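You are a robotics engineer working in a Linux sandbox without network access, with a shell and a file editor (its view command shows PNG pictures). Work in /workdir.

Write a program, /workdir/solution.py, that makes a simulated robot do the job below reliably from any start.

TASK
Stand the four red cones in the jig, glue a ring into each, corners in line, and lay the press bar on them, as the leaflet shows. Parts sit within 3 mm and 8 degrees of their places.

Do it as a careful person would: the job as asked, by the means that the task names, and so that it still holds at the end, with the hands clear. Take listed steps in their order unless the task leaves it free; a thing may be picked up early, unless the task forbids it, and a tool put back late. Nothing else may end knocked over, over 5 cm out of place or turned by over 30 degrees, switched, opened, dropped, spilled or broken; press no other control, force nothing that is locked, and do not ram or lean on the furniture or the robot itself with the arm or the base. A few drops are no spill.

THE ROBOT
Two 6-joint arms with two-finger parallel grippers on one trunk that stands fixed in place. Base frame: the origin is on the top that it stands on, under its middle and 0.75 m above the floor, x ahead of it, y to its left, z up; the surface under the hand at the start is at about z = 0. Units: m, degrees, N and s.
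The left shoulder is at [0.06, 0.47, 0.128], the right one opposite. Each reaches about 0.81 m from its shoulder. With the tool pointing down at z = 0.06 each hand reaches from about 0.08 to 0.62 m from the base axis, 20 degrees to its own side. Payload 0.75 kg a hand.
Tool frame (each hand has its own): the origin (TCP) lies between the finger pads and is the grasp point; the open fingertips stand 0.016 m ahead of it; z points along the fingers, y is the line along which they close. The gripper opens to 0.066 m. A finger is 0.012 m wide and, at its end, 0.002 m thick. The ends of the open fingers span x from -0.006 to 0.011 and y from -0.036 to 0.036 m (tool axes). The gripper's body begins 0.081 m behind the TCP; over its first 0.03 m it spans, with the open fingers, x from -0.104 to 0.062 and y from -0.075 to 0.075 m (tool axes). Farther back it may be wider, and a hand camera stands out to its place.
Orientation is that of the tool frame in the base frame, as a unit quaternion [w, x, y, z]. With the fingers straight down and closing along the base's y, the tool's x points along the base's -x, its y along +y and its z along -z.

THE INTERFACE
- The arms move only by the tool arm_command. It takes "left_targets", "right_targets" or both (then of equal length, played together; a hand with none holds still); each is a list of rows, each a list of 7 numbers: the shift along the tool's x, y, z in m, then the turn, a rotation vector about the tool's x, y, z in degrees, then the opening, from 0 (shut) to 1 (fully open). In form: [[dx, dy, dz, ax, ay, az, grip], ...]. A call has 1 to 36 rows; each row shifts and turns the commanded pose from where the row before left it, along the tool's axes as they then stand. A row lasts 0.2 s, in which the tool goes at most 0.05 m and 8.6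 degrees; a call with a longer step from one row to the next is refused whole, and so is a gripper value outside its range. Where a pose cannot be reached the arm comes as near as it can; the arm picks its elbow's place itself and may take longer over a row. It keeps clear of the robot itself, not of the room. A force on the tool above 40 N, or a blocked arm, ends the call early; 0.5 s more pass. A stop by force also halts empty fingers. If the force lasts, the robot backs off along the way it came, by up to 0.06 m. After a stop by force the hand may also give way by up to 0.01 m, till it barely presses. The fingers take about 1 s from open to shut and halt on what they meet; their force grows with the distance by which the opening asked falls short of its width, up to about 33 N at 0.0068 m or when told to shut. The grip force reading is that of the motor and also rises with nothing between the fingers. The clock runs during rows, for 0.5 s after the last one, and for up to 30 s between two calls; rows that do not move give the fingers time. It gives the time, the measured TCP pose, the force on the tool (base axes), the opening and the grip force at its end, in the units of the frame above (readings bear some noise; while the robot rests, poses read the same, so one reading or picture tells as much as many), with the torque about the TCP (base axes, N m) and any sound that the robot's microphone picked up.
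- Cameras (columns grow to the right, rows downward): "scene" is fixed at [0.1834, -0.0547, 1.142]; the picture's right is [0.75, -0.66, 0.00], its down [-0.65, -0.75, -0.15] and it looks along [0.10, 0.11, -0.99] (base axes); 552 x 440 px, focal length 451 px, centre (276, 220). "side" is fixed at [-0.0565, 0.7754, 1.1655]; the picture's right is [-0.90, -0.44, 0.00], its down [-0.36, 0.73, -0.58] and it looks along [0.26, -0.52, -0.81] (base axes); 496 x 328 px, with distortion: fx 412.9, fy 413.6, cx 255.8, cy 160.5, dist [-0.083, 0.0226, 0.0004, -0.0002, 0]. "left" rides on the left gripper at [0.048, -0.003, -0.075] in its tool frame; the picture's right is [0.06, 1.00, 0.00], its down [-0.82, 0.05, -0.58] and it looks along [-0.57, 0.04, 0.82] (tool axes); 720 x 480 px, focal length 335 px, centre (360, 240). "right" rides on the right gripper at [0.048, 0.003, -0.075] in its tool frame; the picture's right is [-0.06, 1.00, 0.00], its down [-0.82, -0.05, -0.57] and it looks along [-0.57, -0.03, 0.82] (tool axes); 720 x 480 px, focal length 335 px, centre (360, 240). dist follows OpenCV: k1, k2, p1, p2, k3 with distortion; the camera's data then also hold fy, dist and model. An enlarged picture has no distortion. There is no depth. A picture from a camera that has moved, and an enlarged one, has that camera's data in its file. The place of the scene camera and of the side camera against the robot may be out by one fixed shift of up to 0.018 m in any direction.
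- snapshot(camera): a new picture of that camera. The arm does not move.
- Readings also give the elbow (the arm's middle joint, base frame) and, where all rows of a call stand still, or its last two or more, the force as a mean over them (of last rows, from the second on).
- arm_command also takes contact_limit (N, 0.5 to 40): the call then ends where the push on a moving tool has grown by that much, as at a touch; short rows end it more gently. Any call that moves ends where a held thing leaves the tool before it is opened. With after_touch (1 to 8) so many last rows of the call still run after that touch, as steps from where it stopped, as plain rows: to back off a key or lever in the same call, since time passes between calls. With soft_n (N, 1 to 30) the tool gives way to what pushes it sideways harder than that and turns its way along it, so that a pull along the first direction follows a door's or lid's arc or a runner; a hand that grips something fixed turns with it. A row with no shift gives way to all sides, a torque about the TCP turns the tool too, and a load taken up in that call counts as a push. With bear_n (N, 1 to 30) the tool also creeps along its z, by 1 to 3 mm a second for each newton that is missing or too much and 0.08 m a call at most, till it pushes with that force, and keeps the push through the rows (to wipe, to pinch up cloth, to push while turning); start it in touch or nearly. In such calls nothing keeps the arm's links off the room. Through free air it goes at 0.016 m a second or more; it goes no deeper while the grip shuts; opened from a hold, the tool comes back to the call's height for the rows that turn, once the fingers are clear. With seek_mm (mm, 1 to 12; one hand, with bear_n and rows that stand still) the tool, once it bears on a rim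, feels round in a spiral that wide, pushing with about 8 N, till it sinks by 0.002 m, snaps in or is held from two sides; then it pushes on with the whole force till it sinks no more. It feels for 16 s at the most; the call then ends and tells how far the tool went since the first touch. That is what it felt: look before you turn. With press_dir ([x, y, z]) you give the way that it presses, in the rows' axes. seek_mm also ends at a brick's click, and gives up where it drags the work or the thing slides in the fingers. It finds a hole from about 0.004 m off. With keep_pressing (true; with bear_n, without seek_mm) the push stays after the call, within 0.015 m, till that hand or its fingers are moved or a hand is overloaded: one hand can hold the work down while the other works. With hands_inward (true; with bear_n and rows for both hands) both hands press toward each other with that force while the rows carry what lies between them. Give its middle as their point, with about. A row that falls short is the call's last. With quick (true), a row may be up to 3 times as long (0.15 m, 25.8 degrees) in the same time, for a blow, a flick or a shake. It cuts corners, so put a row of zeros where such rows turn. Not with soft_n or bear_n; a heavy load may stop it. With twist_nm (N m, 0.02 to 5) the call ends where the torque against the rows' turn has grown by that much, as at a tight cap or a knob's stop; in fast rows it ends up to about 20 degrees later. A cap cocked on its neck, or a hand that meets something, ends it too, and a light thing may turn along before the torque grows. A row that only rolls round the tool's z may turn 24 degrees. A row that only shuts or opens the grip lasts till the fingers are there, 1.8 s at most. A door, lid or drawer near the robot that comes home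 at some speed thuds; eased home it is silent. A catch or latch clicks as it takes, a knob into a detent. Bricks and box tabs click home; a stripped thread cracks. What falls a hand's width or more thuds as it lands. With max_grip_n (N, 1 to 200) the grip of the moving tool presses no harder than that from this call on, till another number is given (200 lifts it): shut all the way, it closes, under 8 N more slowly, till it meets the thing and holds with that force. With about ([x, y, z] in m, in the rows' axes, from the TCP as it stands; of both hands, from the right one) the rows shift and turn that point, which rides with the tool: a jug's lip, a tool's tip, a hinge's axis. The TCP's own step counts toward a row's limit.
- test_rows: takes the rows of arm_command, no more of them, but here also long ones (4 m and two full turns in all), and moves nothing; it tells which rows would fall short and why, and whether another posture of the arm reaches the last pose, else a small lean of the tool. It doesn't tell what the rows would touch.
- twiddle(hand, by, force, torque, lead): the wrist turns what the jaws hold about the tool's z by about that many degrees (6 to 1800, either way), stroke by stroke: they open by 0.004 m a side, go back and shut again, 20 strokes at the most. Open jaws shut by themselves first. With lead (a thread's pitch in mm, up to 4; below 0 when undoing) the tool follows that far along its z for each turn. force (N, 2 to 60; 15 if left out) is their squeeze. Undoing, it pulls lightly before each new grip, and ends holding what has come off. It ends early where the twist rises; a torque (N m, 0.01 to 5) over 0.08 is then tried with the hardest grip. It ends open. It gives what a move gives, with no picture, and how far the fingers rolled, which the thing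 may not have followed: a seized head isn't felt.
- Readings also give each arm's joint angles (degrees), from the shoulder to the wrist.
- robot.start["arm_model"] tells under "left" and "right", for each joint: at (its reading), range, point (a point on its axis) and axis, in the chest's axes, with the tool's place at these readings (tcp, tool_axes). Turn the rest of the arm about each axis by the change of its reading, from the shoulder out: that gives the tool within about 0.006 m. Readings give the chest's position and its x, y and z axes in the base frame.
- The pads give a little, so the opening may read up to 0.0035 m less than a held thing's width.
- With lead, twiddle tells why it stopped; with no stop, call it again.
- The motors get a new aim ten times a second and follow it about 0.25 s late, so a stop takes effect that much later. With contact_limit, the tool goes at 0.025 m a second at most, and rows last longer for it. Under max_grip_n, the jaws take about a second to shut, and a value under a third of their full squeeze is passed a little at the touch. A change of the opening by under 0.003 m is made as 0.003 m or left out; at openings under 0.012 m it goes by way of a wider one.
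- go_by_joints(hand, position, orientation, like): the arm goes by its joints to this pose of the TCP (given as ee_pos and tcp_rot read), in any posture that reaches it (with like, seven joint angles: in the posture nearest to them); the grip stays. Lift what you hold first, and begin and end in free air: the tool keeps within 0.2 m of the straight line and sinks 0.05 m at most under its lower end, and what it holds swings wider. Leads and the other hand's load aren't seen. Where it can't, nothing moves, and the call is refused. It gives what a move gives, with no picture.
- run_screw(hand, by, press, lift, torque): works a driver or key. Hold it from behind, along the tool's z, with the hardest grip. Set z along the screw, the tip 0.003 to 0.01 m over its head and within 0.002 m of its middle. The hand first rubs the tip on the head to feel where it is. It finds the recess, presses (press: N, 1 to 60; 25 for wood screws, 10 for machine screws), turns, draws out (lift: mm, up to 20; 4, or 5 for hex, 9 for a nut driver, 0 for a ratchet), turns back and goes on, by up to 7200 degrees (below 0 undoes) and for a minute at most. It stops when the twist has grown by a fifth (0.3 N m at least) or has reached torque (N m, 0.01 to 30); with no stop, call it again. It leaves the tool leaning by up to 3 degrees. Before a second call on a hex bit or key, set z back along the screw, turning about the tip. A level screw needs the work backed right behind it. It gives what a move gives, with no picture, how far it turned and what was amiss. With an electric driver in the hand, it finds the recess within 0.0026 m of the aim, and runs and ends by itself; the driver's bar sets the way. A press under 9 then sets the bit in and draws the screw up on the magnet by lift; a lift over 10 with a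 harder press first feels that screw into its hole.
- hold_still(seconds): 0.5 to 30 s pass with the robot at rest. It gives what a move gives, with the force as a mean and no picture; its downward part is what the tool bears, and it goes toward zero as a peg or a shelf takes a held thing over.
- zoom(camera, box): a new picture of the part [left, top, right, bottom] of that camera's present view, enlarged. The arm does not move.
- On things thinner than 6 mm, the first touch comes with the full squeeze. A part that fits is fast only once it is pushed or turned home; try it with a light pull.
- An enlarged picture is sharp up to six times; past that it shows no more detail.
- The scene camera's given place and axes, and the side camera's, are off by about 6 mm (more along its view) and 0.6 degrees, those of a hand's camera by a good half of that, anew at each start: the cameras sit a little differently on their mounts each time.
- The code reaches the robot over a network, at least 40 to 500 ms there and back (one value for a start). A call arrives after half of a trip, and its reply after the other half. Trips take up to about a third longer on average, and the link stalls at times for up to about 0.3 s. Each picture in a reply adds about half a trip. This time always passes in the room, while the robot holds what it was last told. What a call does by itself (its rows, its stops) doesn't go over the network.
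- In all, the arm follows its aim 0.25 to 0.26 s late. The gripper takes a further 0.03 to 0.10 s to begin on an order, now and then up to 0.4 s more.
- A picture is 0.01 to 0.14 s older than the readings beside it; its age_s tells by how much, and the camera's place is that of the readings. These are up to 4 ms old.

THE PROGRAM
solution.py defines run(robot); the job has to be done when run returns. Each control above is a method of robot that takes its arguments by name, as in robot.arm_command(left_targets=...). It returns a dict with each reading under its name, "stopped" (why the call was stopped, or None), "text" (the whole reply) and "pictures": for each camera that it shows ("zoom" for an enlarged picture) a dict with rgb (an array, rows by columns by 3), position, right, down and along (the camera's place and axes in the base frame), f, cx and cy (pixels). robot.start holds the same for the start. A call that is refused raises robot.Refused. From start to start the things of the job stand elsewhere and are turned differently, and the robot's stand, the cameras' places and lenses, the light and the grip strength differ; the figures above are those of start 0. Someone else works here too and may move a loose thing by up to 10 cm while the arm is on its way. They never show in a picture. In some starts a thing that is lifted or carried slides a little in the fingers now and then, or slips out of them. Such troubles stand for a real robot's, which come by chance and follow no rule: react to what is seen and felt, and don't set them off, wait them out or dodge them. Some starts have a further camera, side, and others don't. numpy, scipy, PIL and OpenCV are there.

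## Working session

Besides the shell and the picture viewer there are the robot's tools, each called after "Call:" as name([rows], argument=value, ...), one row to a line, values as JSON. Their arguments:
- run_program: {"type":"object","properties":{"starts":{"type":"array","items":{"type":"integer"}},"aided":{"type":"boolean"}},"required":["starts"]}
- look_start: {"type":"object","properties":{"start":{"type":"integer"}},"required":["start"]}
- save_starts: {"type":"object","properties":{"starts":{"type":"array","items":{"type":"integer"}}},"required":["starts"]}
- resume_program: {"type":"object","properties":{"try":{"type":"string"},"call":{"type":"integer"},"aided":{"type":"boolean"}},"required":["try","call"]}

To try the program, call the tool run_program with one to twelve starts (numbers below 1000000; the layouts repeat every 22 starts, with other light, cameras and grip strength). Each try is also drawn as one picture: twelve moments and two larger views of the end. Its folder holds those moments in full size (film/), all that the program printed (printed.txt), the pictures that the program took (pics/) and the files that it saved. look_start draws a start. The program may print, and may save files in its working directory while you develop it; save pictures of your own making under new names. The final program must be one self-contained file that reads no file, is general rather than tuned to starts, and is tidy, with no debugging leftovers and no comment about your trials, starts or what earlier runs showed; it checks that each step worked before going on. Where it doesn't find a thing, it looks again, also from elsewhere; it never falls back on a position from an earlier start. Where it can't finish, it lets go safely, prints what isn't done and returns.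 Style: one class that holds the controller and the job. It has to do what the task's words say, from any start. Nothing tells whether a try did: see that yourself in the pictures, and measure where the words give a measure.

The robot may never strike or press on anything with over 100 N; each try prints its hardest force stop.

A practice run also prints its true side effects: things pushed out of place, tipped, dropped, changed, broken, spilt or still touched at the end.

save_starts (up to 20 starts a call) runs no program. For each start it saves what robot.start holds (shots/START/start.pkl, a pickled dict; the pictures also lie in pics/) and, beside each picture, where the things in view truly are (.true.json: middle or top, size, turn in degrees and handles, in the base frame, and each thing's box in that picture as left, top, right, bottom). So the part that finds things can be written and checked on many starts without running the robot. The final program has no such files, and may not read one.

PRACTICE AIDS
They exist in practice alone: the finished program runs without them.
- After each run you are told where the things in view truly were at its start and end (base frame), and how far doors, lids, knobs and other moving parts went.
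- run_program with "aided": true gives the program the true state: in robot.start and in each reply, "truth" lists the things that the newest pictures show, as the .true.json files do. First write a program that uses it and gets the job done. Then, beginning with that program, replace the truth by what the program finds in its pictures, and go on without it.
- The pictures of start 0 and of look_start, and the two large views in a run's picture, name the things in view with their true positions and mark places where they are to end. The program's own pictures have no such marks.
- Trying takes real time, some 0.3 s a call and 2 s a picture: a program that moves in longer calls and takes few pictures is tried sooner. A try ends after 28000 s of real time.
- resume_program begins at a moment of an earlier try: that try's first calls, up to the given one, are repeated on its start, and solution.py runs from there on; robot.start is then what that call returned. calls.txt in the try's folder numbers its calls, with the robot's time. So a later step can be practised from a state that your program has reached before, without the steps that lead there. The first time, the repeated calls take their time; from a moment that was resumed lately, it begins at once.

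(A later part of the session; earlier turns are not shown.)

```bash
cd /workdir; ls runs/044_start37 | head -30; ls runs/044_start37/pics | head; ./lg 044_start37 170 | head -60; cat runs/045_start11/log.txt | cut -c1-220 | head -60
```

```text
calls.txt
cp_037_search.pkl
cp_042_search.pkl
cp_052_prepare.pkl
cp_066_pick.pkl
cp_077_recover.pkl
cp_089_pick.pkl
cp_101_recover.pkl
cp_114_pick.pkl
cp_126_recover.pkl
cp_139_pick.pkl
cp_147_recover.pkl
cp_161_pick.pkl
cp_169_recover.pkl
cp_181_pick.pkl
cp_189_recover.pkl
cp_201_pick.pkl
cp_212_recover.pkl
cp_226_pick.pkl
cp_238_recover.pkl
cp_253_pick.pkl
cp_261_recover.pkl
cp_273_pick.pkl
cp_305_recover.pkl
cp_317_pick.pkl
cp_321_recover.pkl
cp_333_search.pkl
cp_336_recover.pkl
cp_351_pick.pkl
cp_357_recover.pkl
000_left.json
000_left.png
000_right.json
000_right.png
000_scene.json
000_scene.png
000_side.json
000_side.png
002_left.json
002_left.png
[1 1s] == prepare []
[2 1s] fit left left sh 0.99 n 187 odd 2 d [-0. 0.1 0.2 0.3 -2. 2.2] local 
[3 1s] fit right right sh 0.99 n 177 odd 5 d [-0. 0.2 0.1 -3.8 2.5 3.3] local 
[3 1s] route 18 gap 60 cpu 0.0
[4 5s] l q [-0. -22. 82. -0. 112. 0.] dq [5.2 0.8 -20.4 -0. 10.7 5.2] e [-0.07 0.28 0.31 -0.13 -0.05 0.1] flip [0 0 0 0 0 0] mm [1.1 -0.7 -2.7] w 66.0
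[4 5s] route 12 gap 60 cpu 0.0
[5 6s] r q [0. -22. 82. -0. 112. -0.] dq [0. -2.8 -9.2 -0. 3. -0.2] e [0.16 -0.3 0.23 -0.14 0.04 -0.01] flip [0 0 0 0 0 0] mm [-1.7 0.2 0.] w 66.0
[7 6s] spot scene jig [238. -136.] 0.60 184 m 0.24
[7 6s] fit scene jig sh 0.60 n 184 odd 1 d [0. 0. 0. 0. -0. 8.5] local 
[8 6s] spot scene bar [482. -124.] 0.19 44 m 0.04
[9 6s] spot scene bar [622. -48.] 0.23 54 m 0.05
[10 6s] spot scene bar [586. -124.] 0.27 62 m 0.05
[11 6s] spot scene bar [398. -440.] 0.14 31 m 0.04
[12 6s] spot scene bar [250. -204.] 0.30 68 m 0.09
[13 6s] spot scene bar [94. -376.] 0.11 24 m 0.04
[14 6s] spot scene ring [418. -452.] 1.00 72 m 0.45
[15 6s] spot scene ring [222. -344.] 1.00 78 m 0.47
[16 6s] spot scene ring [22. -324.] 1.00 80 m 0.49
[17 6s] spot scene ring [130. -124.] 1.00 80 m 0.49
[17 6s] fit scene ring 1 sh 1.00 n 80 odd 0 d [0. -0. -0.1 -0.1 -0.2 -0.1] local 
[17 6s] fit scene ring 2 sh 1.00 n 80 odd 0 d [0. 0. 0.1 0. -0.1 0.1] local 
[17 6s] fit scene ring 3 sh 1.00 n 78 odd 0 d [0. -0. -0.1 -0. 0. -0.] local 
[17 6s] fit scene ring 4 sh 1.00 n 72 odd 0 d [-0.1 0. 0. 0.1 -0.1 0.4] local 
[18 6s] spot scene bottle [382. -256.] 0.73 51 m 0.22
[18 6s] fit scene bottle sh 0.73 n 51 odd 0 d [0. -0. 0.2 0.4 -0.2 -0.1] local 
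[19 6s] MISS scene camera jig
[19 6s] MISS scene camera ring 1
[20 6s] fit scene ring 1 sh 1.00 n 80 odd 0 d [0. -0. 0. -0. 0. -0.] local 
[20 6s] fit scene ring 2 sh 0.66 n 29 odd 0 d [0. -0. -0. -0.2 -0.1 -0.1] local 
[20 6s] fit scene ring 3 sh 0.68 n 30 odd 0 d [-0. -0. -0. -0.2 -0. 0.] local 
[20 6s] fit scene ring 4 sh 0.86 n 38 odd 0 d [0. 0. -0. -0.3 -0. -0.1] local 
[20 6s] fit scene bottle sh 0.68 n 28 odd 0 d [-0. 0. 0.3 -0.1 -0.1 -0.] local 
[21 6s] spot scene bar [398. -436.] 0.16 36 m 0.04
[22 6s] spot scene bar [582. -124.] 0.27 62 m 0.05
[23 6s] spot scene bar [250. -204.] 0.31 70 m 0.10
[24 6s] spot scene bar [90. -372.] 0.10 22 m 0.03
[25 6s] spot scene bar [30. 364.] 0.15 33 m 0.03
[26 6s] spot scene bar [98. 364.] 0.12 28 m 0.04
[26 6s] == search ['cone']
[28 6s] LOOK [374. 324. 30.]
[28 6s] route 30 gap 60 cpu 0.0
[29 46s] l q [-15. -13. 111. -7. 75. 46.] dq [-15.6 7.9 29.6 -7.1 -37.1 45.7] e [0.44 0.35 -0.66 0.21 0.45 -0.09] flip [-1 0 1 0 -1 0] mm [2.5 2.4 1.5] w 66.0
[31 46s] spot left cone [366. 344.] 0.77 109 m 0.46
[32 46s] spot left cone [258. 320.] 1.00 21 m 0.68
[32 46s] fit left cone 1 sh 1.00 n 21 odd 0 d [-0.2 -0.3 0.5 0.5 0.6 0.] local 
[32 46s] fit left cone 2 sh 0.77 n 109 odd 1 d [0.2 0.9 1. 6.3 0.1 -2.2] local 
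[32 46s] TUMBLE cone [350. 364.] ['0.90/148/0.53/t70', '0.89/147/0.53/t70', '0.90/148/0.53/t70', '0.89/147/0.53/t70'] cpu 10.6
[32 46s] fit left cone 3 sh 0.85 n 122 odd 3 d [1.1 -0.3 -0.4 0.9 -13.8 4.] local 
[32 46s] fit scene cone 3 sh 0.93 n 80 odd 1 d [-1.1 -0.2 0.1 6.2 -7.3 7.6] local 
[32 46s] FOUND cone 3 [350.27 339.06 17.72] on jig [118.4 416.12 17.65] tilt 71 head -6 rest True
[32 46s] route 30 gap 60 cpu 0.0
[33 63s] l q [-1. -23. 83. -0. 111. -0.] dq [14.9 -8.1 -28.9 7.8 36.7 -43.2] e [-0.53 -0.87 0.9 -0.28 -0.61 -0.05] flip [1 -1 -1 1 1 -1] mm [-2.5 -3. -0.7] w 66.0
[34 63s] LOOK [374. 436. 30.]
[34 63s] route 42 gap 60 cpu 0.0
[35 68s] l q [21. -3. 105. -23. 88. -66.] dq [21.3 19.5 22.5 -23.1 -23.8 -66.1] e [0.1 0.53 -0.53 -0.13 0.35 0.39] flip [0 1 1 -1 -1 0] mm [1.6 0.7 -0.] w 66.0
[37 68s] spot left cone [242. 440.] 0.94 151 m 0.65
[37 68s] fit left cone 4 sh 0.94 n 151 odd 0 d [0.1 0.3 0.2 -0. -0.1 0.2] local 
[37 68s] CHECKPOINT 037_search call 37
 offsets {'left': array([0.35, -0.48, -0.3 , -0.93, -0.05, -2.36]), 'right': array([-0., 0., 0., -0., 0., 0.])}
[37 68s] == search ['bar']
[1 467s] TRUTH [([0.282, -0.079, 0.111], 1, 90.0)]
[2 467s]  creep [ 0.08 -0.01 -0.02  0.35 -0.1  -0.17]
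[2 467s]  fit right jig sh 0.81 n 112 odd 1 d [-0.  -0.   0.  -0.  -0.2 -0. ] local   
[2 467s]  fit right cone 1 sh 0.72 n 74 odd 2 d [ 0.  -0.  -0.  -0.2 -0.1 -0.3] local [  -0.1    0.2 -119.9    0.1  -49.6  117.4] truth err [ 8.9  -2.86  0.81] yaw -31.0 tilt 0 
[2 467s]  fit right ring 1 sh 0.88 n 115 odd 6 d [-1.2  0.1 -0.2 -1.1  1.7  3.8] local [ -1.1   0.2  -0.2  -1.1 -48.3 104.1] truth err [ 8.87 -2.64  1.05] yaw 90.0 tilt 1 
[2 467s] POSE [ -1.15   0.15  -0.21  -1.1  -48.31 104.14]
   TEXT ["right joints allow a turn about the tool's z of: [210.0, -130.0]", 'stops so far: 1, the hardest at 40 N']
[3 470s] grip right 0.04 {} 0.039 0.0
   TEXT ["right joints allow a turn about the tool's z of: [200.0, -140.0]", 'stops so far: 1, the hardest at 40 N']
[4 473s] r q [ 60.  20.  78.   0.  82. -30.] dq [  4.9  14.  -12.5  -8.9  12.    6.2] e [ 0.07  0.24 -0.2   0.21  0.14 -0.03] flip [1 1 0 0 0 0] mm [-0.9  1.  -0.9] w 39.0
[5 473s] r q [ 59.  20.  78.  -0.  82. -30.] dq [-0.1 -0.4  0.4 -0.2 -0.2 -0.1] e [ 0.06  0.3  -0.15 -0.02 -0.03  0.04] flip [-1 -1  1  0 -1  0] mm [ 0.1  1.  -1.6] w 39.0
[6 474s] r q [ 59.  20.  78.  -0.  82. -30.] dq [-0.1 -0.3  0.2  0.   0.  -0. ] e [ 0.01  0.42 -0.44 -0.1   0.28  0.16] flip [0 0 0 0 0 0] mm [ 0.8  0.8 -1. ] w 39.0
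[7 475s] r q [ 59.  20.  79.  -0.  82. -30.] dq [-0.  -0.4  0.4  0.1 -0.3 -0.2] e [ 0.01 -0.15  0.13 -0.1  -0.2   0.09] flip [ 0  0  0  1  0 -1] mm [ 0.2 -0.   0.5] w 39.0
[8 476s] r q [ 59.  20.  81.  -0.  79. -31.] dq [-0.   0.7  2.1  0.1 -2.6 -0.1] e [ 0.03 -0.95 -0.19  0.13  0.4  -0.16] flip [0 1 0 0 0 0] mm [-0.9 -0.2  8.6] w 39.3
[9 477s] r q [ 59.  20.  80.  -0.  79. -31.] dq [-0.   0.9  0.2 -0.1 -0.4  0.2] e [ 0.03 -0.88 -0.27  0.12  0.42 -0.16] flip [ 0  0  0 -1  0  1] mm [-0.7  0.   8.4] w 39.3
[10 478s] r q [ 59.  20.  81.  -0.  79. -31.] dq [-0.   0.9  0.3 -0.1 -0.4  0.2] e [ 0.06 -1.   -0.09  0.07  0.14 -0.03] flip [0 0 0 0 0 0] mm [-0.7  0.2  8.4] w 39.3
[11 479s] r q [ 59.  20.  81.  -0.  79. -31.] dq [-0.1  1.   0.1 -0.1 -0.1  0. ] e [ 0.08 -0.99 -0.1   0.07  0.14 -0.1 ] flip [0 0 0 0 0 0] mm [-0.8  0.3  8.4] w 39.3
   STOP stopped in row 2 (right hand): the force on the tool passed its limit at 40 N (the readings are from after the stop); the commanded pose is now the measured one | time_s: 480.3 / left_ee_pos: [0.2842, 0.4788, 0.3
Traceback (most recent call last):
  File "solution.py", line 2066, in run
    try: main(job)
         ~~~~^^^^^
  File "solution.py", line 2083, in main
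    job.settle(hand, tip(.03), 1.5); job.settle(hand, tip(.014), 1)
                                     ~~~~~~~~~~^^^^^^^^^^^^^^^^^^^^
  File "solution.py", line 1392, in settle
    self.glide(hand, tool, speed=speed)
    ~~~~~~~~~~^^^^^^^^^^^^^^^^^^^^^^^^^
  File "solution.py", line 2041, in glide
    super().glide(hand, *tools, **kw); L = s.arms[hand].load
    ~~~~~~~~~~~~~^^^^^^^^^^^^^^^^^^^^
  File "solution.py", line 1367, in glide
    self.play(hand, self.line(hand, *tools), speed, pressing)
    ~~~~~~~~~^^^^^^^^^^^^^^^^^^^^^^^^^^^^^^^^^^^^^^^^^^^^^^^^
  File "solution.py", line 2005, in play
    super().play(hand, path, speed, pressing)
    ~~~~~~~~~~~~^^^^^^^^^^^^^^^^^^^^^^^^^^^^^
  File "solution.py", line 1352, in play
    self.send(hand, rows[first:first + 36])
    ~~~~~~~~~^^^^^^^^^^^^^^^^^^^^^^^^^^^^^^
  File "solution.py", line 1315, in send
    raise RuntimeError(f"the {hand} arm was stopped: {stopped or 'out of reach'}")
RuntimeError: the right arm was stopped: stopped in row 2 (right hand): the force on the tool passed its limit at 40 N (the readings are from after the stop); the commanded pose is now the measured one

[12 480s] END cpu 1.981151684
```

View /workdir/start0/pics/000_side.png

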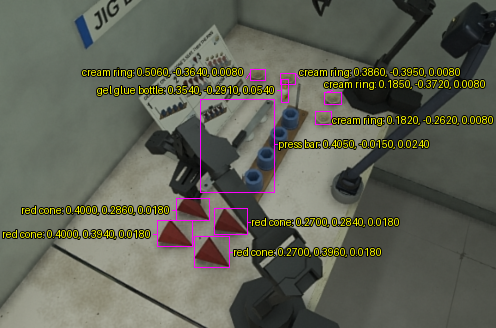

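```bash
cd /workdir; cp -r src src_v6; cat dev/ed.py; cat dev/ringstat.py; OMP_NUM_THREADS=1 python3 dev/ringstat.py 039 041 044 | head -140
```

```text
def sub(f,a,b,n=1):
    f=f if '/' in f else [x for x in __import__('glob').glob('/workdir/src/*.py') if x.split('/')[-1][0]==f][0]
    s=open(f).read(); assert s.count(a)>=1,(f,a); open(f,'w').write(s.replace(a,b) if n==0 else s.replace(a,b,n))
def cut(f,a,b,new):
    """replace from the start of a up to (not including) b"""
    f=f if '/' in f else [x for x in __import__('glob').glob('/workdir/src/*.py') if x.split('/')[-1][0]==f][0]
    s=open(f).read(); i=s.index(a); j=s.index(b,i+len(a)) if b else len(s); open(f,'w').write(s[:i]+new+s[j:])
import glob,re,sys,numpy as np
np.set_printoptions(precision=1,suppress=True)
R=[]
for pat in sys.argv[1:]:
  for f in sorted(glob.glob(f'runs/{pat}*/log.txt')):
    at=None
    for l in open(f):
        if ' AT ring' in l:
            v=re.findall(r'\[([^\[\]]*)\]',l); at=np.array(v[1].split(),float),np.array(v[2].split(),float)
        if ' fit ' in l and at is None: pass
        m=re.search(r'fit \w+ +(ring \d) .*local \[([^\]]*)\]',l)
        if m: loc=np.array(m[2].split(),float)
        if ' SEAT ring' in l and at is not None:
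            s=np.array(re.findall(r'\[([^\[\]]*)\]',l)[1].split(),float)
            y=loc[4]-min([-150,-50,50,150],key=lambda k:abs(k-loc[4]))
            R.append([*at[0],*at[1],loc[3],y,s[5],np.hypot(s[0],s[1])]); at=None
            if R[-1][8]>1.9: print(f.split('/')[1],l[:12],np.array(R[-1]))
R=np.array(R); print(len(R)); lat=np.hypot(R[:,0],R[:,1]); fin=np.hypot(R[:,6],R[:,7])
print('believed lat',np.percentile(lat,[25,50,75,90,100]),'final lat',np.percentile(fin,[25,50,75,90,100]),'z',np.percentile(R[:,8],[5,25,50,75,90,100]))
print('mean at',R[:,:3].mean(0),'mean final',R[:,6:9].mean(0))
print(np.corrcoef(R[:,0],R[:,6])[0,1],np.corrcoef(R[:,1],R[:,7])[0,1],np.corrcoef(fin,R[:,8])[0,1],np.corrcoef(lat,R[:,8])[0,1],np.corrcoef(R[:,2],R[:,8])[0,1])
for a,b in ((0,.7),(.7,1.2),(1.2,1.7),(1.7,9)):
    k=(lat>=a)&(lat<b); print(a,b,k.sum(),'final lat',fin[k].mean().round(2),fin[k].max().round(1),'z',R[k,8].mean().round(2),R[k,8].max())
039_start11 [210 334s]   [ 0.2 -0.4  8.4 -0.1 -0.1  0.2  0.1  0.6  2.2  0.9]
039_start12 [290 437s]   [ 0.5 -0.6  3.5 -0.6 -0.   0.1  0.3  0.3  2.1  1.6]
039_start19 [175 288s]   [-0.3  0.6  9.6 -0.1 -0.1 -0.3  0.1  0.7  2.1  1.4]
044_start11 [281 467s]   [-1.8  0.3  5.7  0.2  0.1  0.1 -1.1  1.7  3.6  1.2]
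044_start31 [373 746s]   [-0.8  0.5  3.8 -0.1 -0.2 -0.2 -0.8  1.1  2.1  0.9]
117
believed lat [0.6 0.8 1.2 1.7 3.6] final lat [0.3 0.5 0.8 1.  2. ] z [0.6 0.8 1.1 1.5 1.8 3.6]
mean at [ 0.1 -0.2  8.5] mean final [-0.  -0.1  1.2]
0.18843832851090664 0.04300976225398967 0.11502083357408215 0.005256151481460465 -0.31574692332974413
0 0.7 48 final lat 0.59 1.3 z 1.22 2.2
0.7 1.2 39 final lat 0.58 1.4 z 1.12 2.1
1.2 1.7 21 final lat 0.64 1.1 z 1.06 1.9
1.7 9 9 final lat 0.43 2.0 z 1.4 3.6
```

```bash
cd /workdir; ls runs/044_start11 | grep -v -E '^(o[0-9]|cp_)'; cat runs/044_start11/printed.txt; ls runs/044_start11/film; ./lg 044_start11 200 | sed -n '/^\[26[0-9]/,/^\[282/p' | grep -v ' route' | head -70
```

```text
calls.txt
film
film.png
log.txt
pics
printed.txt
solution.py
Trouble: the right arm was stopped: stopped in row 3 (right hand): the force on the tool passed its limit at 40 N (the readings are from after the stop); the commanded pose is now the measured one
00_0s.png
01_29s.png
02_58s.png
03_86s.png
04_107s.png
05_153s.png
06_190s.png
07_254s.png
08_324s.png
09_409s.png
10_555s.png
11_602s.png
[260 437s] fit scene cone 1 sh 1.00 n 93 odd 0 d [0. 0. -0. 0. -0. -0.1] local [-0. 0.3 -119.9 0. -49.9 117.4] 
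[260 437s] GLUE 1 area 470 pic 260
[260 437s] == set_down ['right']
[261 440s] r q [4. 20. 130. 81. 68. -149.] dq [0.7 3.2 0.1 1. -3.6 -4.8] e [-0.08 -0.08 0.19 0.4 0.44 -0.05] flip [1 0 0 0 -1 0] mm [-0.5 0.3 1.8] w 20.5
[261 440s] AT bottle [76.56 -78.1 -7.03] rot [0.45 -0.18 95.38] miss 2.3 F [-1.4, -1.8, 7.1]
[262 442s] grip right 0.066 {} 0.0657 0.1
[262 442s] == pick ['ring']
[262 442s] grasp right ring 1 [235.79 -339.97 0.08] head 104 slant 15 on thing 15 at 28 tips 11 cpu 1.3
[263 446s] r q [17. -25. 141. 18. 62. -94.] dq [14.2 -44.2 10.4 -63.7 -4.1 55.1] e [-0.94 -1.19 0.56 0.82 -1.29 -0.86] flip [0 -1 0 -1 0 1] mm [3.3 -0.6 2.3] w 65.7
[264 446s] fit right jig sh 0.71 n 165 odd 0 d [0. -0.1 -0.1 0.4 0. 0.4] local 
[264 446s] fit right ring 1 sh 0.92 n 98 odd 0 d [0.1 -0. 0.2 0.2 0.9 -0.2] local 
[265 449s] r q [22. -18. 145. 19. 53. -94.] dq [4.1 6.8 4.3 1.4 -9.5 -0.2] e [0.46 0.39 -0.11 -0.38 0.26 0.62] flip [0 1 0 1 0 -1] mm [-1.5 0.4 -1.2] w 65.7
[266 449s] fit right ring 1 sh 0.94 n 136 odd 0 d [0.2 -0. 0.1 0.2 0.4 -0.3] local 
[267 451s] r q [24. -12. 148. 22. 44. -97.] dq [1.7 5.4 2.9 3.3 -8.7 -2.7] e [0.43 0.12 -0.3 0.05 0.11 -0.02] flip [0 0 0 0 0 0] mm [0.3 2.2 0.7] w 65.7
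[268 452s] r q [23. -13. 148. 22. 44. -97.] dq [-0.4 -0.1 0.3 -0.1 -0.1 0.] e [-0.39 -0.23 0.03 0.38 0.01 -0.5] flip [-1 -1 0 -1 0 0] mm [0.9 -0.2 1.] w 65.7
[269 452s] fit right ring 1 sh 0.97 n 170 odd 0 d [0.1 0. 0. -0. 0.5 -0.1] local 
[270 454s] grip right 0 {'max_grip_n': 12} 0.057 12.6
[271 455s] r q [23. -18. 145. 19. 52. -92.] dq [-0. -5.2 -2.9 -2.6 7.6 3.8] e [0.12 0.24 0.01 -0.12 -0.13 0.61] flip [0 0 -1 0 1 1] mm [-0. 0. -1.] w 57.0
[271 455s] AT ring 1 [-56.03 -156.29 -70.58] rot [-0.24 0.25 14.26] miss 1.4 F [0.8, 0.7, -3.8]
[272 455s] fit right ring 1 sh 0.90 n 142 odd 1 d [0.1 0.1 0. 1.4 0.3 -0.3] local [118.8 -119.4 -15. 7. -0.6 29.] 
[272 455s] CHECKPOINT 272_pick call 272
 offsets {'left': array([1.4 , -0.55, 0.13, -4.45, -2.41, -0.38]), 'right': array([-0.49, -0.24, 0.09, 0.47, -1.8 , 3.])}
[272 455s] AGE s1 24.7 needed 6
[273 459s] r q [55. 9. 90. 8. 68. -36.] dq [32.5 27.4 -55.6 -10.6 16.4 56.2] e [-0.2 -0.12 0.07 -1.01 0.31 0.3] flip [0 1 0 0 0 0] mm [3.1 -3.9 -0.2] w 57.0
[274 459s] fit right jig sh 0.90 n 60 odd 0 d [0.1 0.1 -0.2 0.1 -0.5 -0.2] local 
[274 459s] fit right cone 1 sh 0.89 n 62 odd 9 d [0. -0.3 -0. -1.6 -0.6 -1.3] local [-0. 0.3 -119.9 0. -49.8 117.4] 
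[274 459s] MISS right camera cone 3
[274 459s] MISS right camera cone 4
[274 459s] fit right ring 1 sh 0.92 n 146 odd 15 d [-0.1 -0.2 0.2 0. -0.3 -1.2] local [118.6 -119.6 -15.3 7.6 -0.7 30.1] 
[275 461s] r q [56. 11. 92. 9. 64. -36.] dq [0.1 1.4 3. 1.4 -4.2 -0.8] e [0.41 0.25 -0.79 -0.5 0.14 0.43] flip [1 0 1 1 -1 -1] mm [0.3 3.4 2.3] w 57.0
[275 461s] AT ring 1 [0.55 3.59 22.25] rot [0.06 -0.51 0.11] miss 4.5 F [0.6, -0.7, 2.2]
[276 462s] r q [55. 11. 93. 9. 64. -37.] dq [-0.4 -0.3 0.8 0.5 -0.1 -0.4] e [-0.32 0.4 -0.09 0.39 0.12 -0.38] flip [-1 -1 0 0 0 0] mm [1.3 -0.4 -2.5] w 57.0
[276 462s] AT ring 1 [1.05 -0.43 17.45] rot [-0.14 0.46 -0.03] miss 3.2 F [3.7, 6.8, 0.3]
[277 462s] fit right jig sh 0.87 n 89 odd 1 d [-0.1 -0. -0. 0.1 -0.9 0.1] local 
[277 462s] fit right cone 1 sh 0.90 n 69 odd 6 d [0.1 -0.2 0. -0.8 -0.5 -0.] local [-0.1 0.3 -119.9 0. -49.7 117.5] 
[277 462s] MISS right camera cone 3
[277 462s] MISS right camera cone 4
[277 462s] fit right ring 1 sh 0.91 n 143 odd 4 d [-0.4 0.3 -0.1 -0.1 -0.3 -0.5] local [118.4 -119.1 -15.3 8. -0.6 30.6] 
[278 464s] r q [56. 11. 95. 9. 61. -37.] dq [0.4 0.1 2.2 -0.3 -3. -0.1] e [0.11 -0.21 0.28 0.23 -0.14 -0.11] flip [1 1 0 -1 0 0] mm [-1.8 0.1 0.2] w 57.0
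[278 464s] AT ring 1 [-1.84 0.27 5.72] rot [0.16 0.12 0.12] miss 2.0 F [1.1, 1.0, 4.3]
[278 464s] AGE s1 33.8 needed 0
[279 465s] grip right 0.066 {} 0.0657 0.1
[280 467s] r q [55. 7. 91. 9. 70. -37.] dq [-1.1 -4.3 -4.4 -0.3 8.8 0.3] e [-0.12 -0.03 0.55 0.08 -0.18 0.15] flip [-1 -1 -1 0 1 1] mm [-0.3 -1.7 -2.9] w 65.9
[281 467s] fit right jig sh 0.80 n 110 odd 0 d [-0.1 -0. -0. 0.1 -0.7 -0.3] local 
[281 467s] fit right cone 1 sh 0.75 n 77 odd 3 d [-0. -0.1 0. -0.6 -0.2 -0.7] local [-0.1 0.3 -119.9 0.1 -49.6 117.5] 
[281 467s] MISS right camera cone 4
[281 467s] MISS right camera cone 3
[281 467s] MISS right camera ring 4
[281 467s] MISS right camera ring 3
[281 467s] fit right ring 1 sh 0.86 n 112 odd 7 d [-1.3 0.1 -0.1 -1.1 1.6 3.9] local [-1.2 0.2 -0.1 -1.1 -48.3 104.1] 
[281 467s] SEAT ring 1 [-1.2 0.2 -0.1 -1.1 1.7 3.6] True
[281 467s] CHECKPOINT 281_glue_ring call 281
 offsets {'left': array([1.39, -0.55, 0.14, -4.45, -2.42, -0.38]), 'right': array([-0.48, -0.3 , 0.13, 0.47, -1.83, 3.])}
[282 467s] fit scene jig sh 0.96 n 112 odd 0 d [0. -0. -0. 0. 0. 0.] local 
```

```bash
cd /workdir; ./lg 044_start11 230 | sed -n '/^\[11[5-9]/,/^\[145/p' | grep -v -E ' route|MISS| bead ' | head -90
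```

```text
[115 175s] r q [-5. 15. 137. 81. 70. -150.] dq [8.2 0.7 1.6 8.8 -5.4 -3.4] e [-0.05 0.2 -0.15 -0.12 0.11 -0.15] flip [1 0 0 0 0 0] mm [0.2 -0.2 -0.5] w 65.9
[116 175s] fit right bottle sh 0.80 n 128 odd 2 d [-0.3 -0.1 -0. 0.7 -0.8 0.4] local 
[117 176s] r q [1. 17. 137. 87. 66. -152.] dq [6.2 2.6 -0.5 6.5 -3.1 -2.1] e [-0.2 -0.35 0.3 -0.1 -0.14 0.09] flip [0 0 -1 0 0 0] mm [-0.7 -1.3 0.5] w 65.9
[118 176s] fit right bottle sh 0.76 n 148 odd 1 d [-0.1 -0.2 0.2 0.5 -0.3 0.] local 
[119 179s] grip right 0 {'max_grip_n': 19} 0.0207 17.7
[120 180s] r q [1. 12. 136. 84. 67. -146.] dq [0. -6. -0.3 -2.7 0.5 6.8] e [-0.02 -0.02 0.24 -0.11 0.15 -0.31] flip [0 -1 0 -1 1 1] mm [-1.9 0. -0.5] w 15.4
[120 180s] AT bottle [69.18 -94.09 21.84] rot [-0.24 -0.06 68.36] miss 2.1 F [-0.3, -0.5, -4.1]
[121 180s] fit right bottle sh 0.70 n 96 odd 92 d [-3. 8.4 -6.5 3.6 -2.3 -17.2] local [18.9 -102.2 -15.1 57.8 -1.8 30.5] 
[121 180s] CHECKPOINT 121_pick call 121
 offsets {'left': array([1.29, -0.34, -0.21, -4.55, -2.38, -0.45]), 'right': array([-1.03, -0.17, 0.06, 0.19, -1.54, 2.57])}
[121 180s] == lay_bead ['right', 3]
[122 188s] r q [87. 35. 80. -92. 61. -58.] dq [85.6 22.9 -57. -177.4 -6.2 88.8] e [0.11 0.71 0.26 0.57 0.16 -0.48] flip [0 1 1 0 -1 0] mm [-0.8 -0.8 -10.3] w 14.6
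[123 188s] fit right bottle sh 0.72 n 98 odd 1 d [-0.1 0.7 -0.2 0.9 0.5 -0.3] local [19. -101.4 -15.1 57.9 -1.6 31.6] 
[124 188s] fit scene jig sh 0.79 n 152 odd 2 d [0.1 -0. -0. 0.1 0.1 0.3] local 
[124 188s] fit scene cone 3 sh 0.97 n 74 odd 2 d [-0. -0.1 0.1 -0.4 0.3 -0.1] local [-0. -0. 0.1 -0.2 150.2 116.5] 
[124 188s] fit scene cone 4 sh 1.00 n 90 odd 0 d [0. 0. -0. 0. -0.1 -0.1] local [0.1 -0. -120.2 0.1 49.8 116.4] 
[125 192s] r q [82. 41. 71. -93. 56. -60.] dq [-4.4 5.4 -8.9 0.1 -4.5 -2.5] e [-0.43 -0.02 0.58 -0.49 0.03 0.37] flip [-1 0 -1 1 0 -1] mm [4.3 -2.9 -2.3] w 14.6
[125 192s] AT bottle [17.88 19.93 6.25] rot [-154.08 -64.84 33.9] miss 6.0 F [-1.9, -9.2, 0.1]
[126 193s] r q [82. 41. 70. -92. 56. -61.] dq [0.4 0. -0.6 0.5 -0. -0.4] e [0.13 0.23 -0.47 0.21 -0.03 -0.42] flip [1 0 0 0 0 0] mm [-1.2 1.8 0.] w 14.6
[126 193s] AT bottle [12.05 24.76 8.58] rot [-153.59 -65.48 34.15] miss 2.3 F [-1.8, -5.4, 0.7]
[127 194s] r q [82. 41. 71. -93. 56. -60.] dq [-0.1 -0.2 0.5 -0.2 0. 0.4] e [-0.1 0.29 -0.08 -0.28 -0.09 0.08] flip [-1 -1 1 -1 0 1] mm [0.9 0.5 -2.1] w 14.6
[127 194s] AT bottle [14.38 23.45 6.5] rot [-153.77 -65.4 33.98] miss 2.5 F [0.6, 7.8, -2.0]
[128 195s] r q [82. 41. 71. -93. 56. -60.] dq [0.1 -0.3 0.1 0.3 0.1 -0.1] e [0. 0.21 0.28 -0.33 0.16 0.37] flip [1 0 0 1 1 -1] mm [0.1 -0.7 -3.1] w 14.6
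[128 195s] AT bottle [13.59 22.26 5.48] rot [-153.85 -65.17 33.99] miss 3.3 F [2.0, 7.8, -2.6]
[129 195s] r q [82. 41. 71. -92. 56. -60.] dq [-0. -0.2 -0.3 0.3 -0.2 -0.4] e [0.09 0.2 -0.01 0.19 0.1 0.08] flip [0 0 -1 0 -1 0] mm [-0.8 0.1 -2.5] w 14.6
[129 195s] AT bottle [12.41 23.07 6.07] rot [-153.56 -65.09 34.35] miss 2.8 F [0.8, 0.1, -3.8]
[130 195s] fit right bottle sh 0.73 n 111 odd 73 d [2.2 -11.3 8. 1.2 1.1 -11.4] local [12.2 -113.7 -9.6 68.7 -1. 35.6] 
[131 195s] fit scene jig sh 0.84 n 142 odd 2 d [0. -0. -0. 0.1 0.1 0.2] local 
[131 195s] fit scene cone 3 sh 0.98 n 42 odd 0 d [-0. -0. 0. -0.1 0.1 -0.1] local [-0. -0. 0.1 -0.3 150.2 116.5] 
[131 195s] fit scene cone 4 sh 1.00 n 76 odd 0 d [0. 0. 0. 0. -0. -0.1] local [0.1 -0. -120.2 0.1 49.7 116.4] 
[132 199s] r q [81. 44. 75. -114. 59. -38.] dq [-1.3 4.2 4.6 -22.3 2.9 22.9] e [0.02 -1. -0.22 0.57 -0.42 -0.8] flip [-1 1 1 -1 1 1] mm [-0.1 0.2 10.3] w 14.6
[132 199s] AT bottle [13.13 23.53 18.97] rot [-153.11 -65.26 33.88] miss 10.7 F [-1.1, -1.1, 4.5]
[133 200s] r q [81. 45. 75. -116. 60. -38.] dq [-0. 1. 0.2 -0.6 0.4 0.8] e [0.18 -0.53 -0.23 -1.06 0.57 -0.61] flip [0 0 0 0 0 0] mm [-2.3 1.3 11.2] w 14.6
[133 200s] AT bottle [11.86 24.52 19.51] rot [-154.19 -65.99 31.82] miss 12.6 F [-3.1, -4.4, 10.1]
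[134 202s] r q [81. 44. 75. -116. 60. -38.] dq [-0.2 0.5 0.2 1.1 -0.6 0.6] e [0.16 -0.61 -0.09 -1.23 0.33 -0.52] flip [0 0 0 1 -1 0] mm [-2.6 1.7 10.9] w 14.6
[134 202s] AT bottle [11.53 24.82 19.3] rot [-154.14 -66.35 31.96] miss 12.6 F [-4.2, -3.5, 17.2]
[135 203s] r q [81. 44. 75. -115. 60. -38.] dq [-0.2 0.6 0.1 1.2 -0.3 0.5] e [0.19 -0.61 -0.39 -0.35 0.22 -0.67] flip [0 0 0 0 0 0] mm [-2. 1.4 10.7] w 14.6
[135 203s] AT bottle [11.85 24.73 19.16] rot [-153.67 -65.69 32.61] miss 11.7 F [-3.5, -4.1, 20.8]
[136 204s] r q [81. 44. 75. -115. 59. -38.] dq [-0.2 0.6 0.4 0.4 -0.2 0.7] e [0.19 -0.66 -0.33 -0.3 0.09 -0.56] flip [0 0 0 0 0 0] mm [-2.2 1.5 10.4] w 14.6
[136 204s] AT bottle [11.54 24.83 18.89] rot [-153.5 -65.78 32.81] miss 11.4 F [-5.2, -5.8, 27.0]
[137 204s] fit right bottle sh 0.72 n 112 odd 1 d [0.5 1.8 7.9 -1.3 -0. -1.2] local [4.8 -112.4 -3.8 70.3 -0.7 35.] 
[138 204s] fit scene jig sh 0.79 n 123 odd 2 d [0. -0. -0. 0.1 0.1 0.2] local 
[138 204s] fit scene cone 3 sh 0.97 n 36 odd 0 d [-0. -0. 0. -0.1 0. -0.] local [-0. -0. 0.2 -0.3 150.2 116.5] 
[138 204s] fit scene cone 4 sh 0.75 n 38 odd 3 d [0. -0. -0. -0. -0.1 0.1] local [0.1 -0. -120.2 0. 49.8 116.4] 
[139 207s] r q [80. 41. 82. -124. 54. -26.] dq [-2.3 -2.8 7.6 -10.1 -5.2 11.6] e [1.62 -1.14 -0.59 0.5 -0.08 0.21] flip [0 -1 0 -1 0 0] mm [-16.4 7.2 15.6] w 14.6
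[139 207s] AT bottle [-3.3 31.07 24.4] rot [-151.22 -67.13 33.24] miss 25.4 F [-6.7, 5.5, 25.1]
[140 208s] r q [81. 41. 82. -126. 54. -26.] dq [-1.6 1.1 0.6 -0.5 0.1 -0.2] e [1.65 -1.02 -0.36 -0.77 0.05 0.07] flip [0 1 0 0 1 -1] mm [-18.4 8.5 15.6] w 14.6
[140 208s] AT bottle [-4.8 31.98 24.13] rot [-152.09 -68.32 32.32] miss 27.4 F [-13.9, -1.1, 34.3]
 STOP stopped in row 3 (right hand): the force on the tool passed its limit at 40 N (the readings are from after the stop); the commanded pose is now the measured one | time_s: 209.1 / left_ee_pos: [0.284, 0.4784, 0.3789] / left_t
[141 209s] !! TROUBLE the right arm was stopped: stopped in row 3 (right hand): the force on the tool passed its limit at 40 N (the readings are from after the stop); the commanded pose is now the measured one
[141 209s] == recover []
[143 212s] r q [80. 36. 81. -122. 51. -33.] dq [0. -4.9 -1.7 4.2 -3.7 -6.9] e [-0.08 0.62 0.35 -0.39 -0.19 0.75] flip [0 0 0 0 0 0] mm [0.1 0.8 -9.1] w 14.6
[143 212s] AT bottle [-5.13 32.1 65.44] rot [-152.58 -68.67 32.97] miss 9.7 F [0.8, 0.3, -4.3]
[143 212s] rest right bottle c10 [0. 0. 9. 3. -1. 1.] cpu 0.0
[144 219s] r q [1. 7. 135. 83. 69. -139.] dq [-79.8 -29.6 53.7 203.2 17.2 -104.9] e [0.37 0.56 0.05 1.74 0.92 -1.75] flip [0 1 1 0 1 0] mm [0.7 3.9 2.5] w 14.6
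[145 219s] fit right jig sh 0.75 n 228 odd 0 d [-0. -0.2 -0.2 1. 0.2 -0.6] local 
```

```bash
cd /workdir; ./lg 044_start35 200 | sed -n '/== lay_bar/,$p' | grep -E 'AT bar|HOLES|fit .* bar|TROUBLE|==|grasp|SEAT' | cut -c1-150 | head -150
```

```text
[315 646s] == lay_bar []
[315 646s] == pick ['bar']
[317 654s] grasp right bar [443.38 -81.03 0.05] head 92 slant 16 on thing 16 at 47 tips 29 cpu 0.2
[319 657s] fit right bar sh 1.00 n 97 odd 3 d [0.2 0.2 0. -1.3 2.2 -1.3] local 
[321 660s] fit right bar sh 0.97 n 116 odd 1 d [0.1 0.1 -0. -0.4 0.5 0.2] local 
[323 663s] fit right bar sh 0.94 n 138 odd 3 d [0. 0. -0. 0. 0.5 1.1] local 
[325 667s] AT bar [150.73 -2.97 -102.24] rot [-1.69 1.37 1.59] miss 18.2 F [0.9, -0.2, -8.8]
[326 667s] fit right bar sh 0.95 n 109 odd 1 d [0.4 0.6 0.1 -0.9 -0.1 -0.3] local [118.9 -118.3 -16.1 13.2 0.1 41.6] 
[328 672s] fit right bar sh 0.90 n 104 odd 0 d [0. 0. 0.1 -0. -0. 0.] local [118.8 -118.4 -16.1 13.2 0.1 41.6] 
[330 672s] fit scene bar sh 0.79 n 98 odd 0 d [-0. 0. 0.1 -1. 0.2 -0.2] local [118.8 -118.4 -16. 13.2 0.1 41.7] 
[331 676s] AT bar [-0.08 -0.65 41.04] rot [0.3 -0.18 0.12] miss 3.0 F [1.0, 1.6, -1.5]
[332 678s] AT bar [0.55 0.08 41.04] rot [0.47 -0.11 -0.35] miss 3.0 F [-0.4, -1.8, -4.5]
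[333 679s] AT bar [-1.81 -1.64 36.01] rot [-0.61 0.38 0.03] miss 3.7 F [-3.4, -4.8, -6.2]
[334 680s] AT bar [-0.66 1.37 36.33] rot [0.05 0.04 0.24] miss 2.8 F [1.0, 2.5, -6.2]
[335 681s] AT bar [0.33 0.46 36.75] rot [-0.1 -0.08 -0.1] miss 1.9 F [1.2, 1.2, -8.0]
[336 681s] fit right bar sh 0.86 n 100 odd 0 d [-0. -0.1 -0. 0.1 -0.1 0.1] local [118.8 -118.4 -16.1 13.2 0. 41.5] 
[338 681s] fit scene bar sh 0.77 n 96 odd 1 d [0.1 -0. -0.1 0.6 0.4 0.2] local [118.9 -118.3 -16.1 13.2 -0. 41.5] 
[339 686s] AT bar [0.72 1.39 36.95] rot [0.36 -0.08 -0.13] miss 5.9 F [3.4, 6.3, -3.0]
[339 686s] HOLES [[0.2, 1.3, 9.1], [1.2, 1.3, 11.8]]
[340 687s] AT bar [0.84 -1.09 29.34] rot [0.02 0.04 0.07] miss 2.7 F [1.3, 2.8, -1.5]
[340 687s] HOLES [[1.1, -1.1, 2.8], [0.6, -1.1, 2.9]]
[341 688s] AT bar [-1.21 -2.24 30.94] rot [-0.46 0.23 -0.16] miss 2.7 F [-3.9, -6.8, -8.6]
[341 688s] HOLES [[-1.7, -2.1, 6.2], [-0.6, -2.2, 2.7]]
[342 689s] AT bar [0.2 0.9 31.87] rot [0.11 -0.2 0.11] miss 1.0 F [-3.0, -4.7, -6.8]
[342 689s] HOLES [[0.6, 0.9, 5.0], [-0.3, 0.9, 5.8]]
[343 689s] fit right bar sh 0.94 n 110 odd 0 d [-0.1 -0.2 -0. 0.2 -0.1 0.1] local [118.9 -118.4 -16.4 13.2 -0.3 41.4] 
[345 689s] fit scene bar sh 0.81 n 100 odd 1 d [0.1 0. 0.1 -0.1 0.7 0.1] local [118.9 -118.5 -16.4 13.2 -0.3 41.5] 
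[345 689s] HOLES [[1.0, 1.6, 5.1], [-0.6, 1.5, 6.0]]
[346 693s] AT bar [-0.73 0.83 31.94] rot [-0.05 -0.14 0.41] miss 1.6 F [-1.7, -1.4, -4.2]
[346 693s] HOLES [[0.7, 0.8, 5.6], [-2.3, 0.8, 5.2]]
[347 694s] AT bar [0.95 0.89 31.44] rot [0.2 0.03 -0.14] miss 1.4 F [0.8, 2.0, -1.7]
[347 694s] HOLES [[0.4, 0.9, 4.2], [1.5, 0.9, 5.7]]
[348 696s] AT bar [0.27 -0.2 29.93] rot [-0.05 0.13 -0.37] miss 1.9 F [5.8, 6.9, -3.2]
[348 696s] HOLES [[-1.1, -0.2, 3.6], [1.7, -0.2, 3.2]]
[349 697s] AT bar [-0.86 -1.45 29.91] rot [-0.39 0.2 0.29] miss 2.5 F [-0.2, -0.2, -8.2]
[349 697s] HOLES [[0.2, -1.4, 4.8], [-1.9, -1.4, 2.0]]
[350 698s] AT bar [-0.11 -1.03 30.53] rot [-0.21 0.11 -0.21] miss 1.6 F [0.6, -0.6, -8.7]
[350 698s] HOLES [[-0.9, -1.0, 4.8], [0.7, -1.0, 3.2]]
[351 699s] AT bar [0.76 0.17 31.66] rot [0.03 -0.12 -0.24] miss 0.9 F [0.7, 1.1, -7.9]
[351 699s] HOLES [[-0.2, 0.2, 5.0], [1.6, 0.2, 5.3]]
[352 700s] AT bar [0.36 1.41 32.86] rot [0.37 -0.12 -0.16] miss 2.1 F [1.0, 1.6, -7.5]
[352 700s] HOLES [[-0.3, 1.3, 5.0], [0.9, 1.3, 7.7]]
[353 702s] AT bar [-0.64 0.98 32.94] rot [0.19 -0.1 0.82] miss 2.4 F [0.2, 1.5, -3.3]
[353 702s] HOLES [[2.4, 1.0, 5.7], [-3.7, 0.9, 7.1]]
[354 703s] AT bar [-0.93 -0.76 31.02] rot [-0.38 0.27 -0.2] miss 1.4 F [-1.6, -3.2, -5.5]
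[354 703s] HOLES [[-1.6, -0.7, 5.9], [-0.2, -0.7, 3.1]]
[355 704s] AT bar [0.71 1.84 31.77] rot [0.29 -0.2 -0.17] miss 2.0 F [3.8, 5.5, -2.3]
[355 704s] HOLES [[0.0, 1.8, 4.2], [1.3, 1.8, 6.3]]
[356 704s] fit right bar sh 0.91 n 107 odd 0 d [-0. -0.3 0. 0.3 -0.1 0.1] local [119. -118.7 -16.8 13.3 -0.5 41.4] 
[358 704s] fit scene bar sh 0.79 n 98 odd 1 d [-0. 0. 0.1 -0.5 -0.1 -0.2] local [118.9 -118.7 -16.8 13.3 -0.4 41.4] 
[358 704s] HOLES [[-0.1, 1.6, 4.4], [0.7, 1.6, 5.9]]
[359 709s] AT bar [-0.33 0.56 23.12] rot [0.27 -0.3 0.26] miss 5.0 F [0.2, 1.2, -1.3]
[360 709s] fit right bar sh 0.87 n 101 odd 0 d [0.1 -0.2 -0.1 0.1 0.1 -0.1] local [119.1 -118.8 -16.9 13.2 -0.6 41.5] 
[362 709s] fit scene bar sh 0.81 n 100 odd 1 d [-0.1 0. -0. -0.1 -0.6 -0.2] local [119.1 -118.7 -17. 13.3 -0.5 41.5] 
[362 709s] HOLES [[0.2, -0.0, -4.5], [-1.1, -0.0, -2.9]]
[363 713s] AT bar [-1.92 -1.42 27.52] rot [-0.37 0.47 -0.3] miss 4.9 F [-4.4, -6.0, -7.5]
[363 713s] HOLES [[-2.9, -1.3, 2.4], [-0.7, -1.4, -0.4]]
[364 714s] AT bar [-0.18 -0.17 31.74] rot [-0.04 0.06 0.37] miss 0.6 F [-4.8, -5.3, -8.1]
[364 714s] HOLES [[1.2, -0.2, 5.4], [-1.5, -0.2, 5.1]]
[365 716s] AT bar [1.67 1.66 31.28] rot [0.39 -0.3 0.08] miss 2.3 F [1.5, 2.6, -1.8]
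[365 716s] HOLES [[1.9, 1.6, 3.3], [1.3, 1.6, 6.2]]
[366 717s] AT bar [0.26 -1.51 30.56] rot [-0.36 0.13 -0.19] miss 1.9 F [-0.2, -0.3, -3.2]
[366 717s] HOLES [[-0.4, -1.4, 5.4], [1.0, -1.4, 2.7]]
[367 718s] AT bar [0.5 -0. 30.97] rot [0.06 0.07 -0.28] miss 1.0 F [2.1, 1.1, -2.3]
[367 718s] HOLES [[-0.5, -0.0, 4.3], [1.5, -0.0, 4.7]]
[368 719s] AT bar [-1.32 -0.7 30.25] rot [-0.2 0.25 0.15] miss 2.1 F [-2.4, -5.4, -7.1]
[368 719s] HOLES [[-0.7, -0.7, 4.5], [-1.8, -0.7, 3.0]]
[369 720s] AT bar [-0.16 0.8 30.77] rot [0.06 0.03 0.04] miss 1.1 F [-0.9, -2.0, -5.7]
[369 720s] HOLES [[0.0, 0.8, 4.1], [-0.3, 0.8, 4.5]]
[370 720s] fit right bar sh 0.95 n 110 odd 0 d [-0. -0.2 -0. 0.2 0. 0.1] local [119.1 -118.8 -17.2 13.3 -0.8 41.4] 
[372 720s] fit scene bar sh 0.76 n 94 odd 0 d [0. -0. -0. 0.3 0.3 0.1] local [119.2 -118.8 -17.2 13.3 -0.8 41.4] 
[372 720s] HOLES [[0.2, 1.1, 4.3], [0.2, 1.1, 4.7]]
[373 725s] AT bar [0.63 0.46 22.97] rot [0.29 -0.12 0.11] miss 4.7 F [0.1, 1.7, -2.9]
[374 725s] fit right bar sh 0.91 n 105 odd 0 d [0. -0.1 0. 0. 0.1 -0.1] local [119.2 -118.9 -17.3 13.2 -0.8 41.5] 
[376 725s] fit scene bar sh 0.78 n 97 odd 0 d [-0.1 0. 0. -0.1 -0.2 -0.1] local [119.1 -118.9 -17.3 13.3 -0.8 41.5] 
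[376 725s] HOLES [[1.1, 0.3, -4.8], [-0.2, 0.3, -2.8]]
[377 729s] AT bar [0.6 -1.06 26.7] rot [-0.14 0.09 -0.37] miss 5.2 F [-2.9, -3.3, -7.4]
[377 729s] HOLES [[-0.8, -1.0, 0.7], [2.0, -1.0, -0.3]]
[378 731s] AT bar [-0.12 -0.76 32.41] rot [-0.3 0.02 0.09] miss 1.3 F [-0.4, -1.0, -8.0]
[378 731s] HOLES [[0.2, -0.7, 7.0], [-0.5, -0.7, 4.8]]
[379 731s] fit right bar sh 0.96 n 111 odd 0 d [0. -0.1 0. 0.1 0. 0.] local [119.1 -119. -17.4 13.3 -0.9 41.5] 
[381 731s] fit scene bar sh 0.77 n 96 odd 1 d [0. 0. 0. -0.2 0.4 0.] local [119.1 -119. -17.4 13.2 -0.8 41.5] 
[381 731s] HOLES [[0.3, -0.3, 6.9], [-0.8, -0.3, 5.0]]
[382 736s] AT bar [0.11 2.41 23.65] rot [0.4 -0.38 0.29] miss 6.0 F [1.2, 2.3, -2.7]
[383 736s] fit right bar sh 0.92 n 106 odd 0 d [-0.4 -0. 0. 0.1 -0.2 -0.] local [118.9 -118.8 -17.9 13.4 -0.9 41.5] 
[385 736s] fit scene bar sh 0.77 n 95 odd 1 d [-0.1 0. -0.1 -0.1 -0.5 -0.2] local [118.9 -118.7 -17.9 13.5 -0.9 41.5] 
[385 736s] HOLES [[0.8, 1.8, -2.6], [-0.8, 1.8, -3.5]]
[386 740s] AT bar [-0.49 -0.19 23.92] rot [-0.39 0.36 -0.18] miss 8.0 F [0.6, 1.1, -8.6]
[386 740s] HOLES [[-1.1, -0.1, -1.1], [0.2, -0.1, -4.0]]
[387 740s] fit right bar sh 0.88 n 101 odd 0 d [0. -0.1 -0. 0. 0. 0.] local [118.9 -118.8 -17.9 13.5 -0.9 41.5] 
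[389 740s] fit scene bar sh 0.76 n 95 odd 1 d [0. -0. -0. 0.3 0.2 0.1] local [119. -118.8 -17.9 13.5 -1. 41.4] 
[389 740s] HOLES [[-1.0, 0.1, -1.2], [0.7, 0.1, -3.7]]
[390 744s] AT bar [0.89 0.9 23.54] rot [0.06 0.06 -0.09] miss 5.3 F [3.5, 6.1, -2.4]
[391 744s] fit right bar sh 0.87 n 100 odd 0 d [-0. -0. 0. 0. 0. 0.] local [119. -118.8 -18. 13.5 -1. 41.4] 
[393 744s] fit scene bar sh 0.78 n 97 odd 0 d [-0. -0. 0. 0. 0. -0.] local [118.9 -118.8 -18. 13.5 -1. 41.4] 
[393 744s] HOLES [[0.7, 0.9, -3.1], [1.2, 0.9, -2.8]]
[394 749s] AT bar [0.3 -1.45 26.46] rot [0.04 -0.14 -0.09] miss 5.4 F [0.6, 1.1, -8.0]
[394 749s] HOLES [[-0.1, -1.5, -0.2], [0.6, -1.5, 0.1]]
[395 750s] AT bar [-1.19 -1.13 32.36] rot [-0.35 0.12 -0.23] miss 2.0 F [-3.3, -5.8, -7.6]
[395 750s] HOLES [[-2.0, -1.1, 7.2], [-0.3, -1.1, 4.6]]
[396 752s] AT bar [-0.05 2.21 34.58] rot [0.63 -0.32 0.68] miss 4.2 F [0.1, 2.2, -2.8]
[396 752s] HOLES [[2.4, 2.1, 5.7], [-2.7, 2.0, 10.4]]
[397 753s] AT bar [1.05 -0.17 33.] rot [0.15 -0.18 -0.35] miss 2.1 F [0.2, 0.9, -3.0]
[397 753s] HOLES [[-0.3, -0.2, 5.9], [2.3, -0.2, 7.1]]
[398 754s] AT bar [1.05 -0.31 31.98] rot [-0.02 -0.04 -0.17] miss 1.3 F [-1.1, 1.1, -2.8]
[398 754s] HOLES [[0.4, -0.3, 5.6], [1.7, -0.3, 5.4]]
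[399 755s] AT bar [0.08 -0.02 30.98] rot [-0.19 -0.08 0.07] miss 0.7 F [1.3, -0.8, -2.8]
[399 755s] HOLES [[0.3, 0.0, 5.2], [-0.2, 0.0, 3.8]]
[400 755s] fit right bar sh 0.93 n 108 odd 0 d [-0. -0.1 0. 0. -0. -0.] local [118.9 -118.9 -18.1 13.5 -1. 41.4] 
[402 755s] fit scene bar sh 0.77 n 96 odd 1 d [-0. 0. 0. -0.6 -0.1 -0.2] local [118.9 -118.9 -18.1 13.5 -0.9 41.5] 
[402 755s] HOLES [[0.0, -0.0, 5.1], [-1.2, -0.0, 3.3]]
[403 760s] AT bar [-1.66 1.64 21.] rot [0.41 0.17 0.31] miss 3.6 F [0.3, 0.0, -1.1]
[404 760s] fit right bar sh 0.91 n 105 odd 1 d [1.2 0.1 0. 0. 0.6 0.] local [119.5 -119.6 -16.8 12.9 -1. 41.6] 
[406 760s] fit scene bar sh 0.79 n 99 odd 0 d [-0. -0. 0. 0.3 -0.1 0.1] local [119.5 -119.6 -16.8 13. -1. 41.6] 
[406 760s] HOLES [[0.0, 1.8, -11.3], [-2.6, 1.7, 0.5]]
[407 764s] AT bar [-1.12 -0.59 26.61] rot [-0.01 0.26 -0.14] miss 5.2 F [-3.6, -3.6, -8.7]
[407 764s] HOLES [[-1.6, -0.6, 0.1], [-0.5, -0.6, 0.1]]
[408 766s] AT bar [0.18 -1.12 31.64] rot [-0.33 0.04 0.22] miss 1.3 F [-4.1, -6.2, -7.3]
[408 766s] HOLES [[1.0, -1.0, 6.4], [-0.6, -1.1, 3.9]]
[409 767s] AT bar [1.25 -0.28 31.97] rot [-0.15 -0.21 -0.3] miss 1.5 F [1.6, 3.7, -4.0]
[409 767s] HOLES [[0.1, -0.2, 6.0], [2.3, -0.2, 4.9]]
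[410 768s] AT bar [-0.23 0.68 32.34] rot [0.07 0.17 -0.09] miss 1.2 F [2.2, 2.2, -5.1]
[410 768s] HOLES [[-0.5, 0.7, 5.6], [0.1, 0.7, 6.1]]
[411 768s] fit right bar sh 0.91 n 105 odd 1 d [0.6 -0. 0.1 0. 0.2 0.1] local [119.8 -120. -16.3 12.8 -1.1 41.5] 
[413 768s] fit scene bar sh 0.79 n 98 odd 0 d [0. 0. -0. -0. 0.3 0.] local [119.8 -120. -16.3 12.8 -1.1 41.5] 
[413 768s] HOLES [[-0.4, 1.0, 3.6], [-0.1, 1.0, 8.3]]
[414 773s] AT bar [1.18 1.32 20.58] rot [0.41 -0.11 0.12] miss 2.9 F [0.9, 0.1, -1.9]
[415 773s] fit right bar sh 0.91 n 105 odd 0 d [-0.1 0.1 -0.1 -0.1 0.1 -0.2] local [119.8 -119.8 -16.3 12.7 -1. 41.8] 
[417 773s] fit scene bar sh 0.77 n 96 odd 0 d [-0.1 0. -0. -0.2 -0.3 -0.2] local [119.8 -119.8 -16.3 12.8 -0.9 41.8] 
[417 773s] HOLES [[0.9, 1.1, -7.2], [0.8, 1.1, -5.4]]
[418 778s] AT bar [0.74 -0.15 2.82] rot [0.02 -0.26 -0.12] miss 2.1 F [0.0, 0.5, -2.6]
[421 782s] fit right bar sh 0.97 n 97 odd 0 d [0.4 1.2 -0.2 -0. 0.1 0.5] local [0.4 1.1 -0.2 -0. 0.2 117.] 
[421 782s] SEAT bar [0.4 1.1 -0.2 -0. 0.2 0.5] True
[421 782s] == recover []
```

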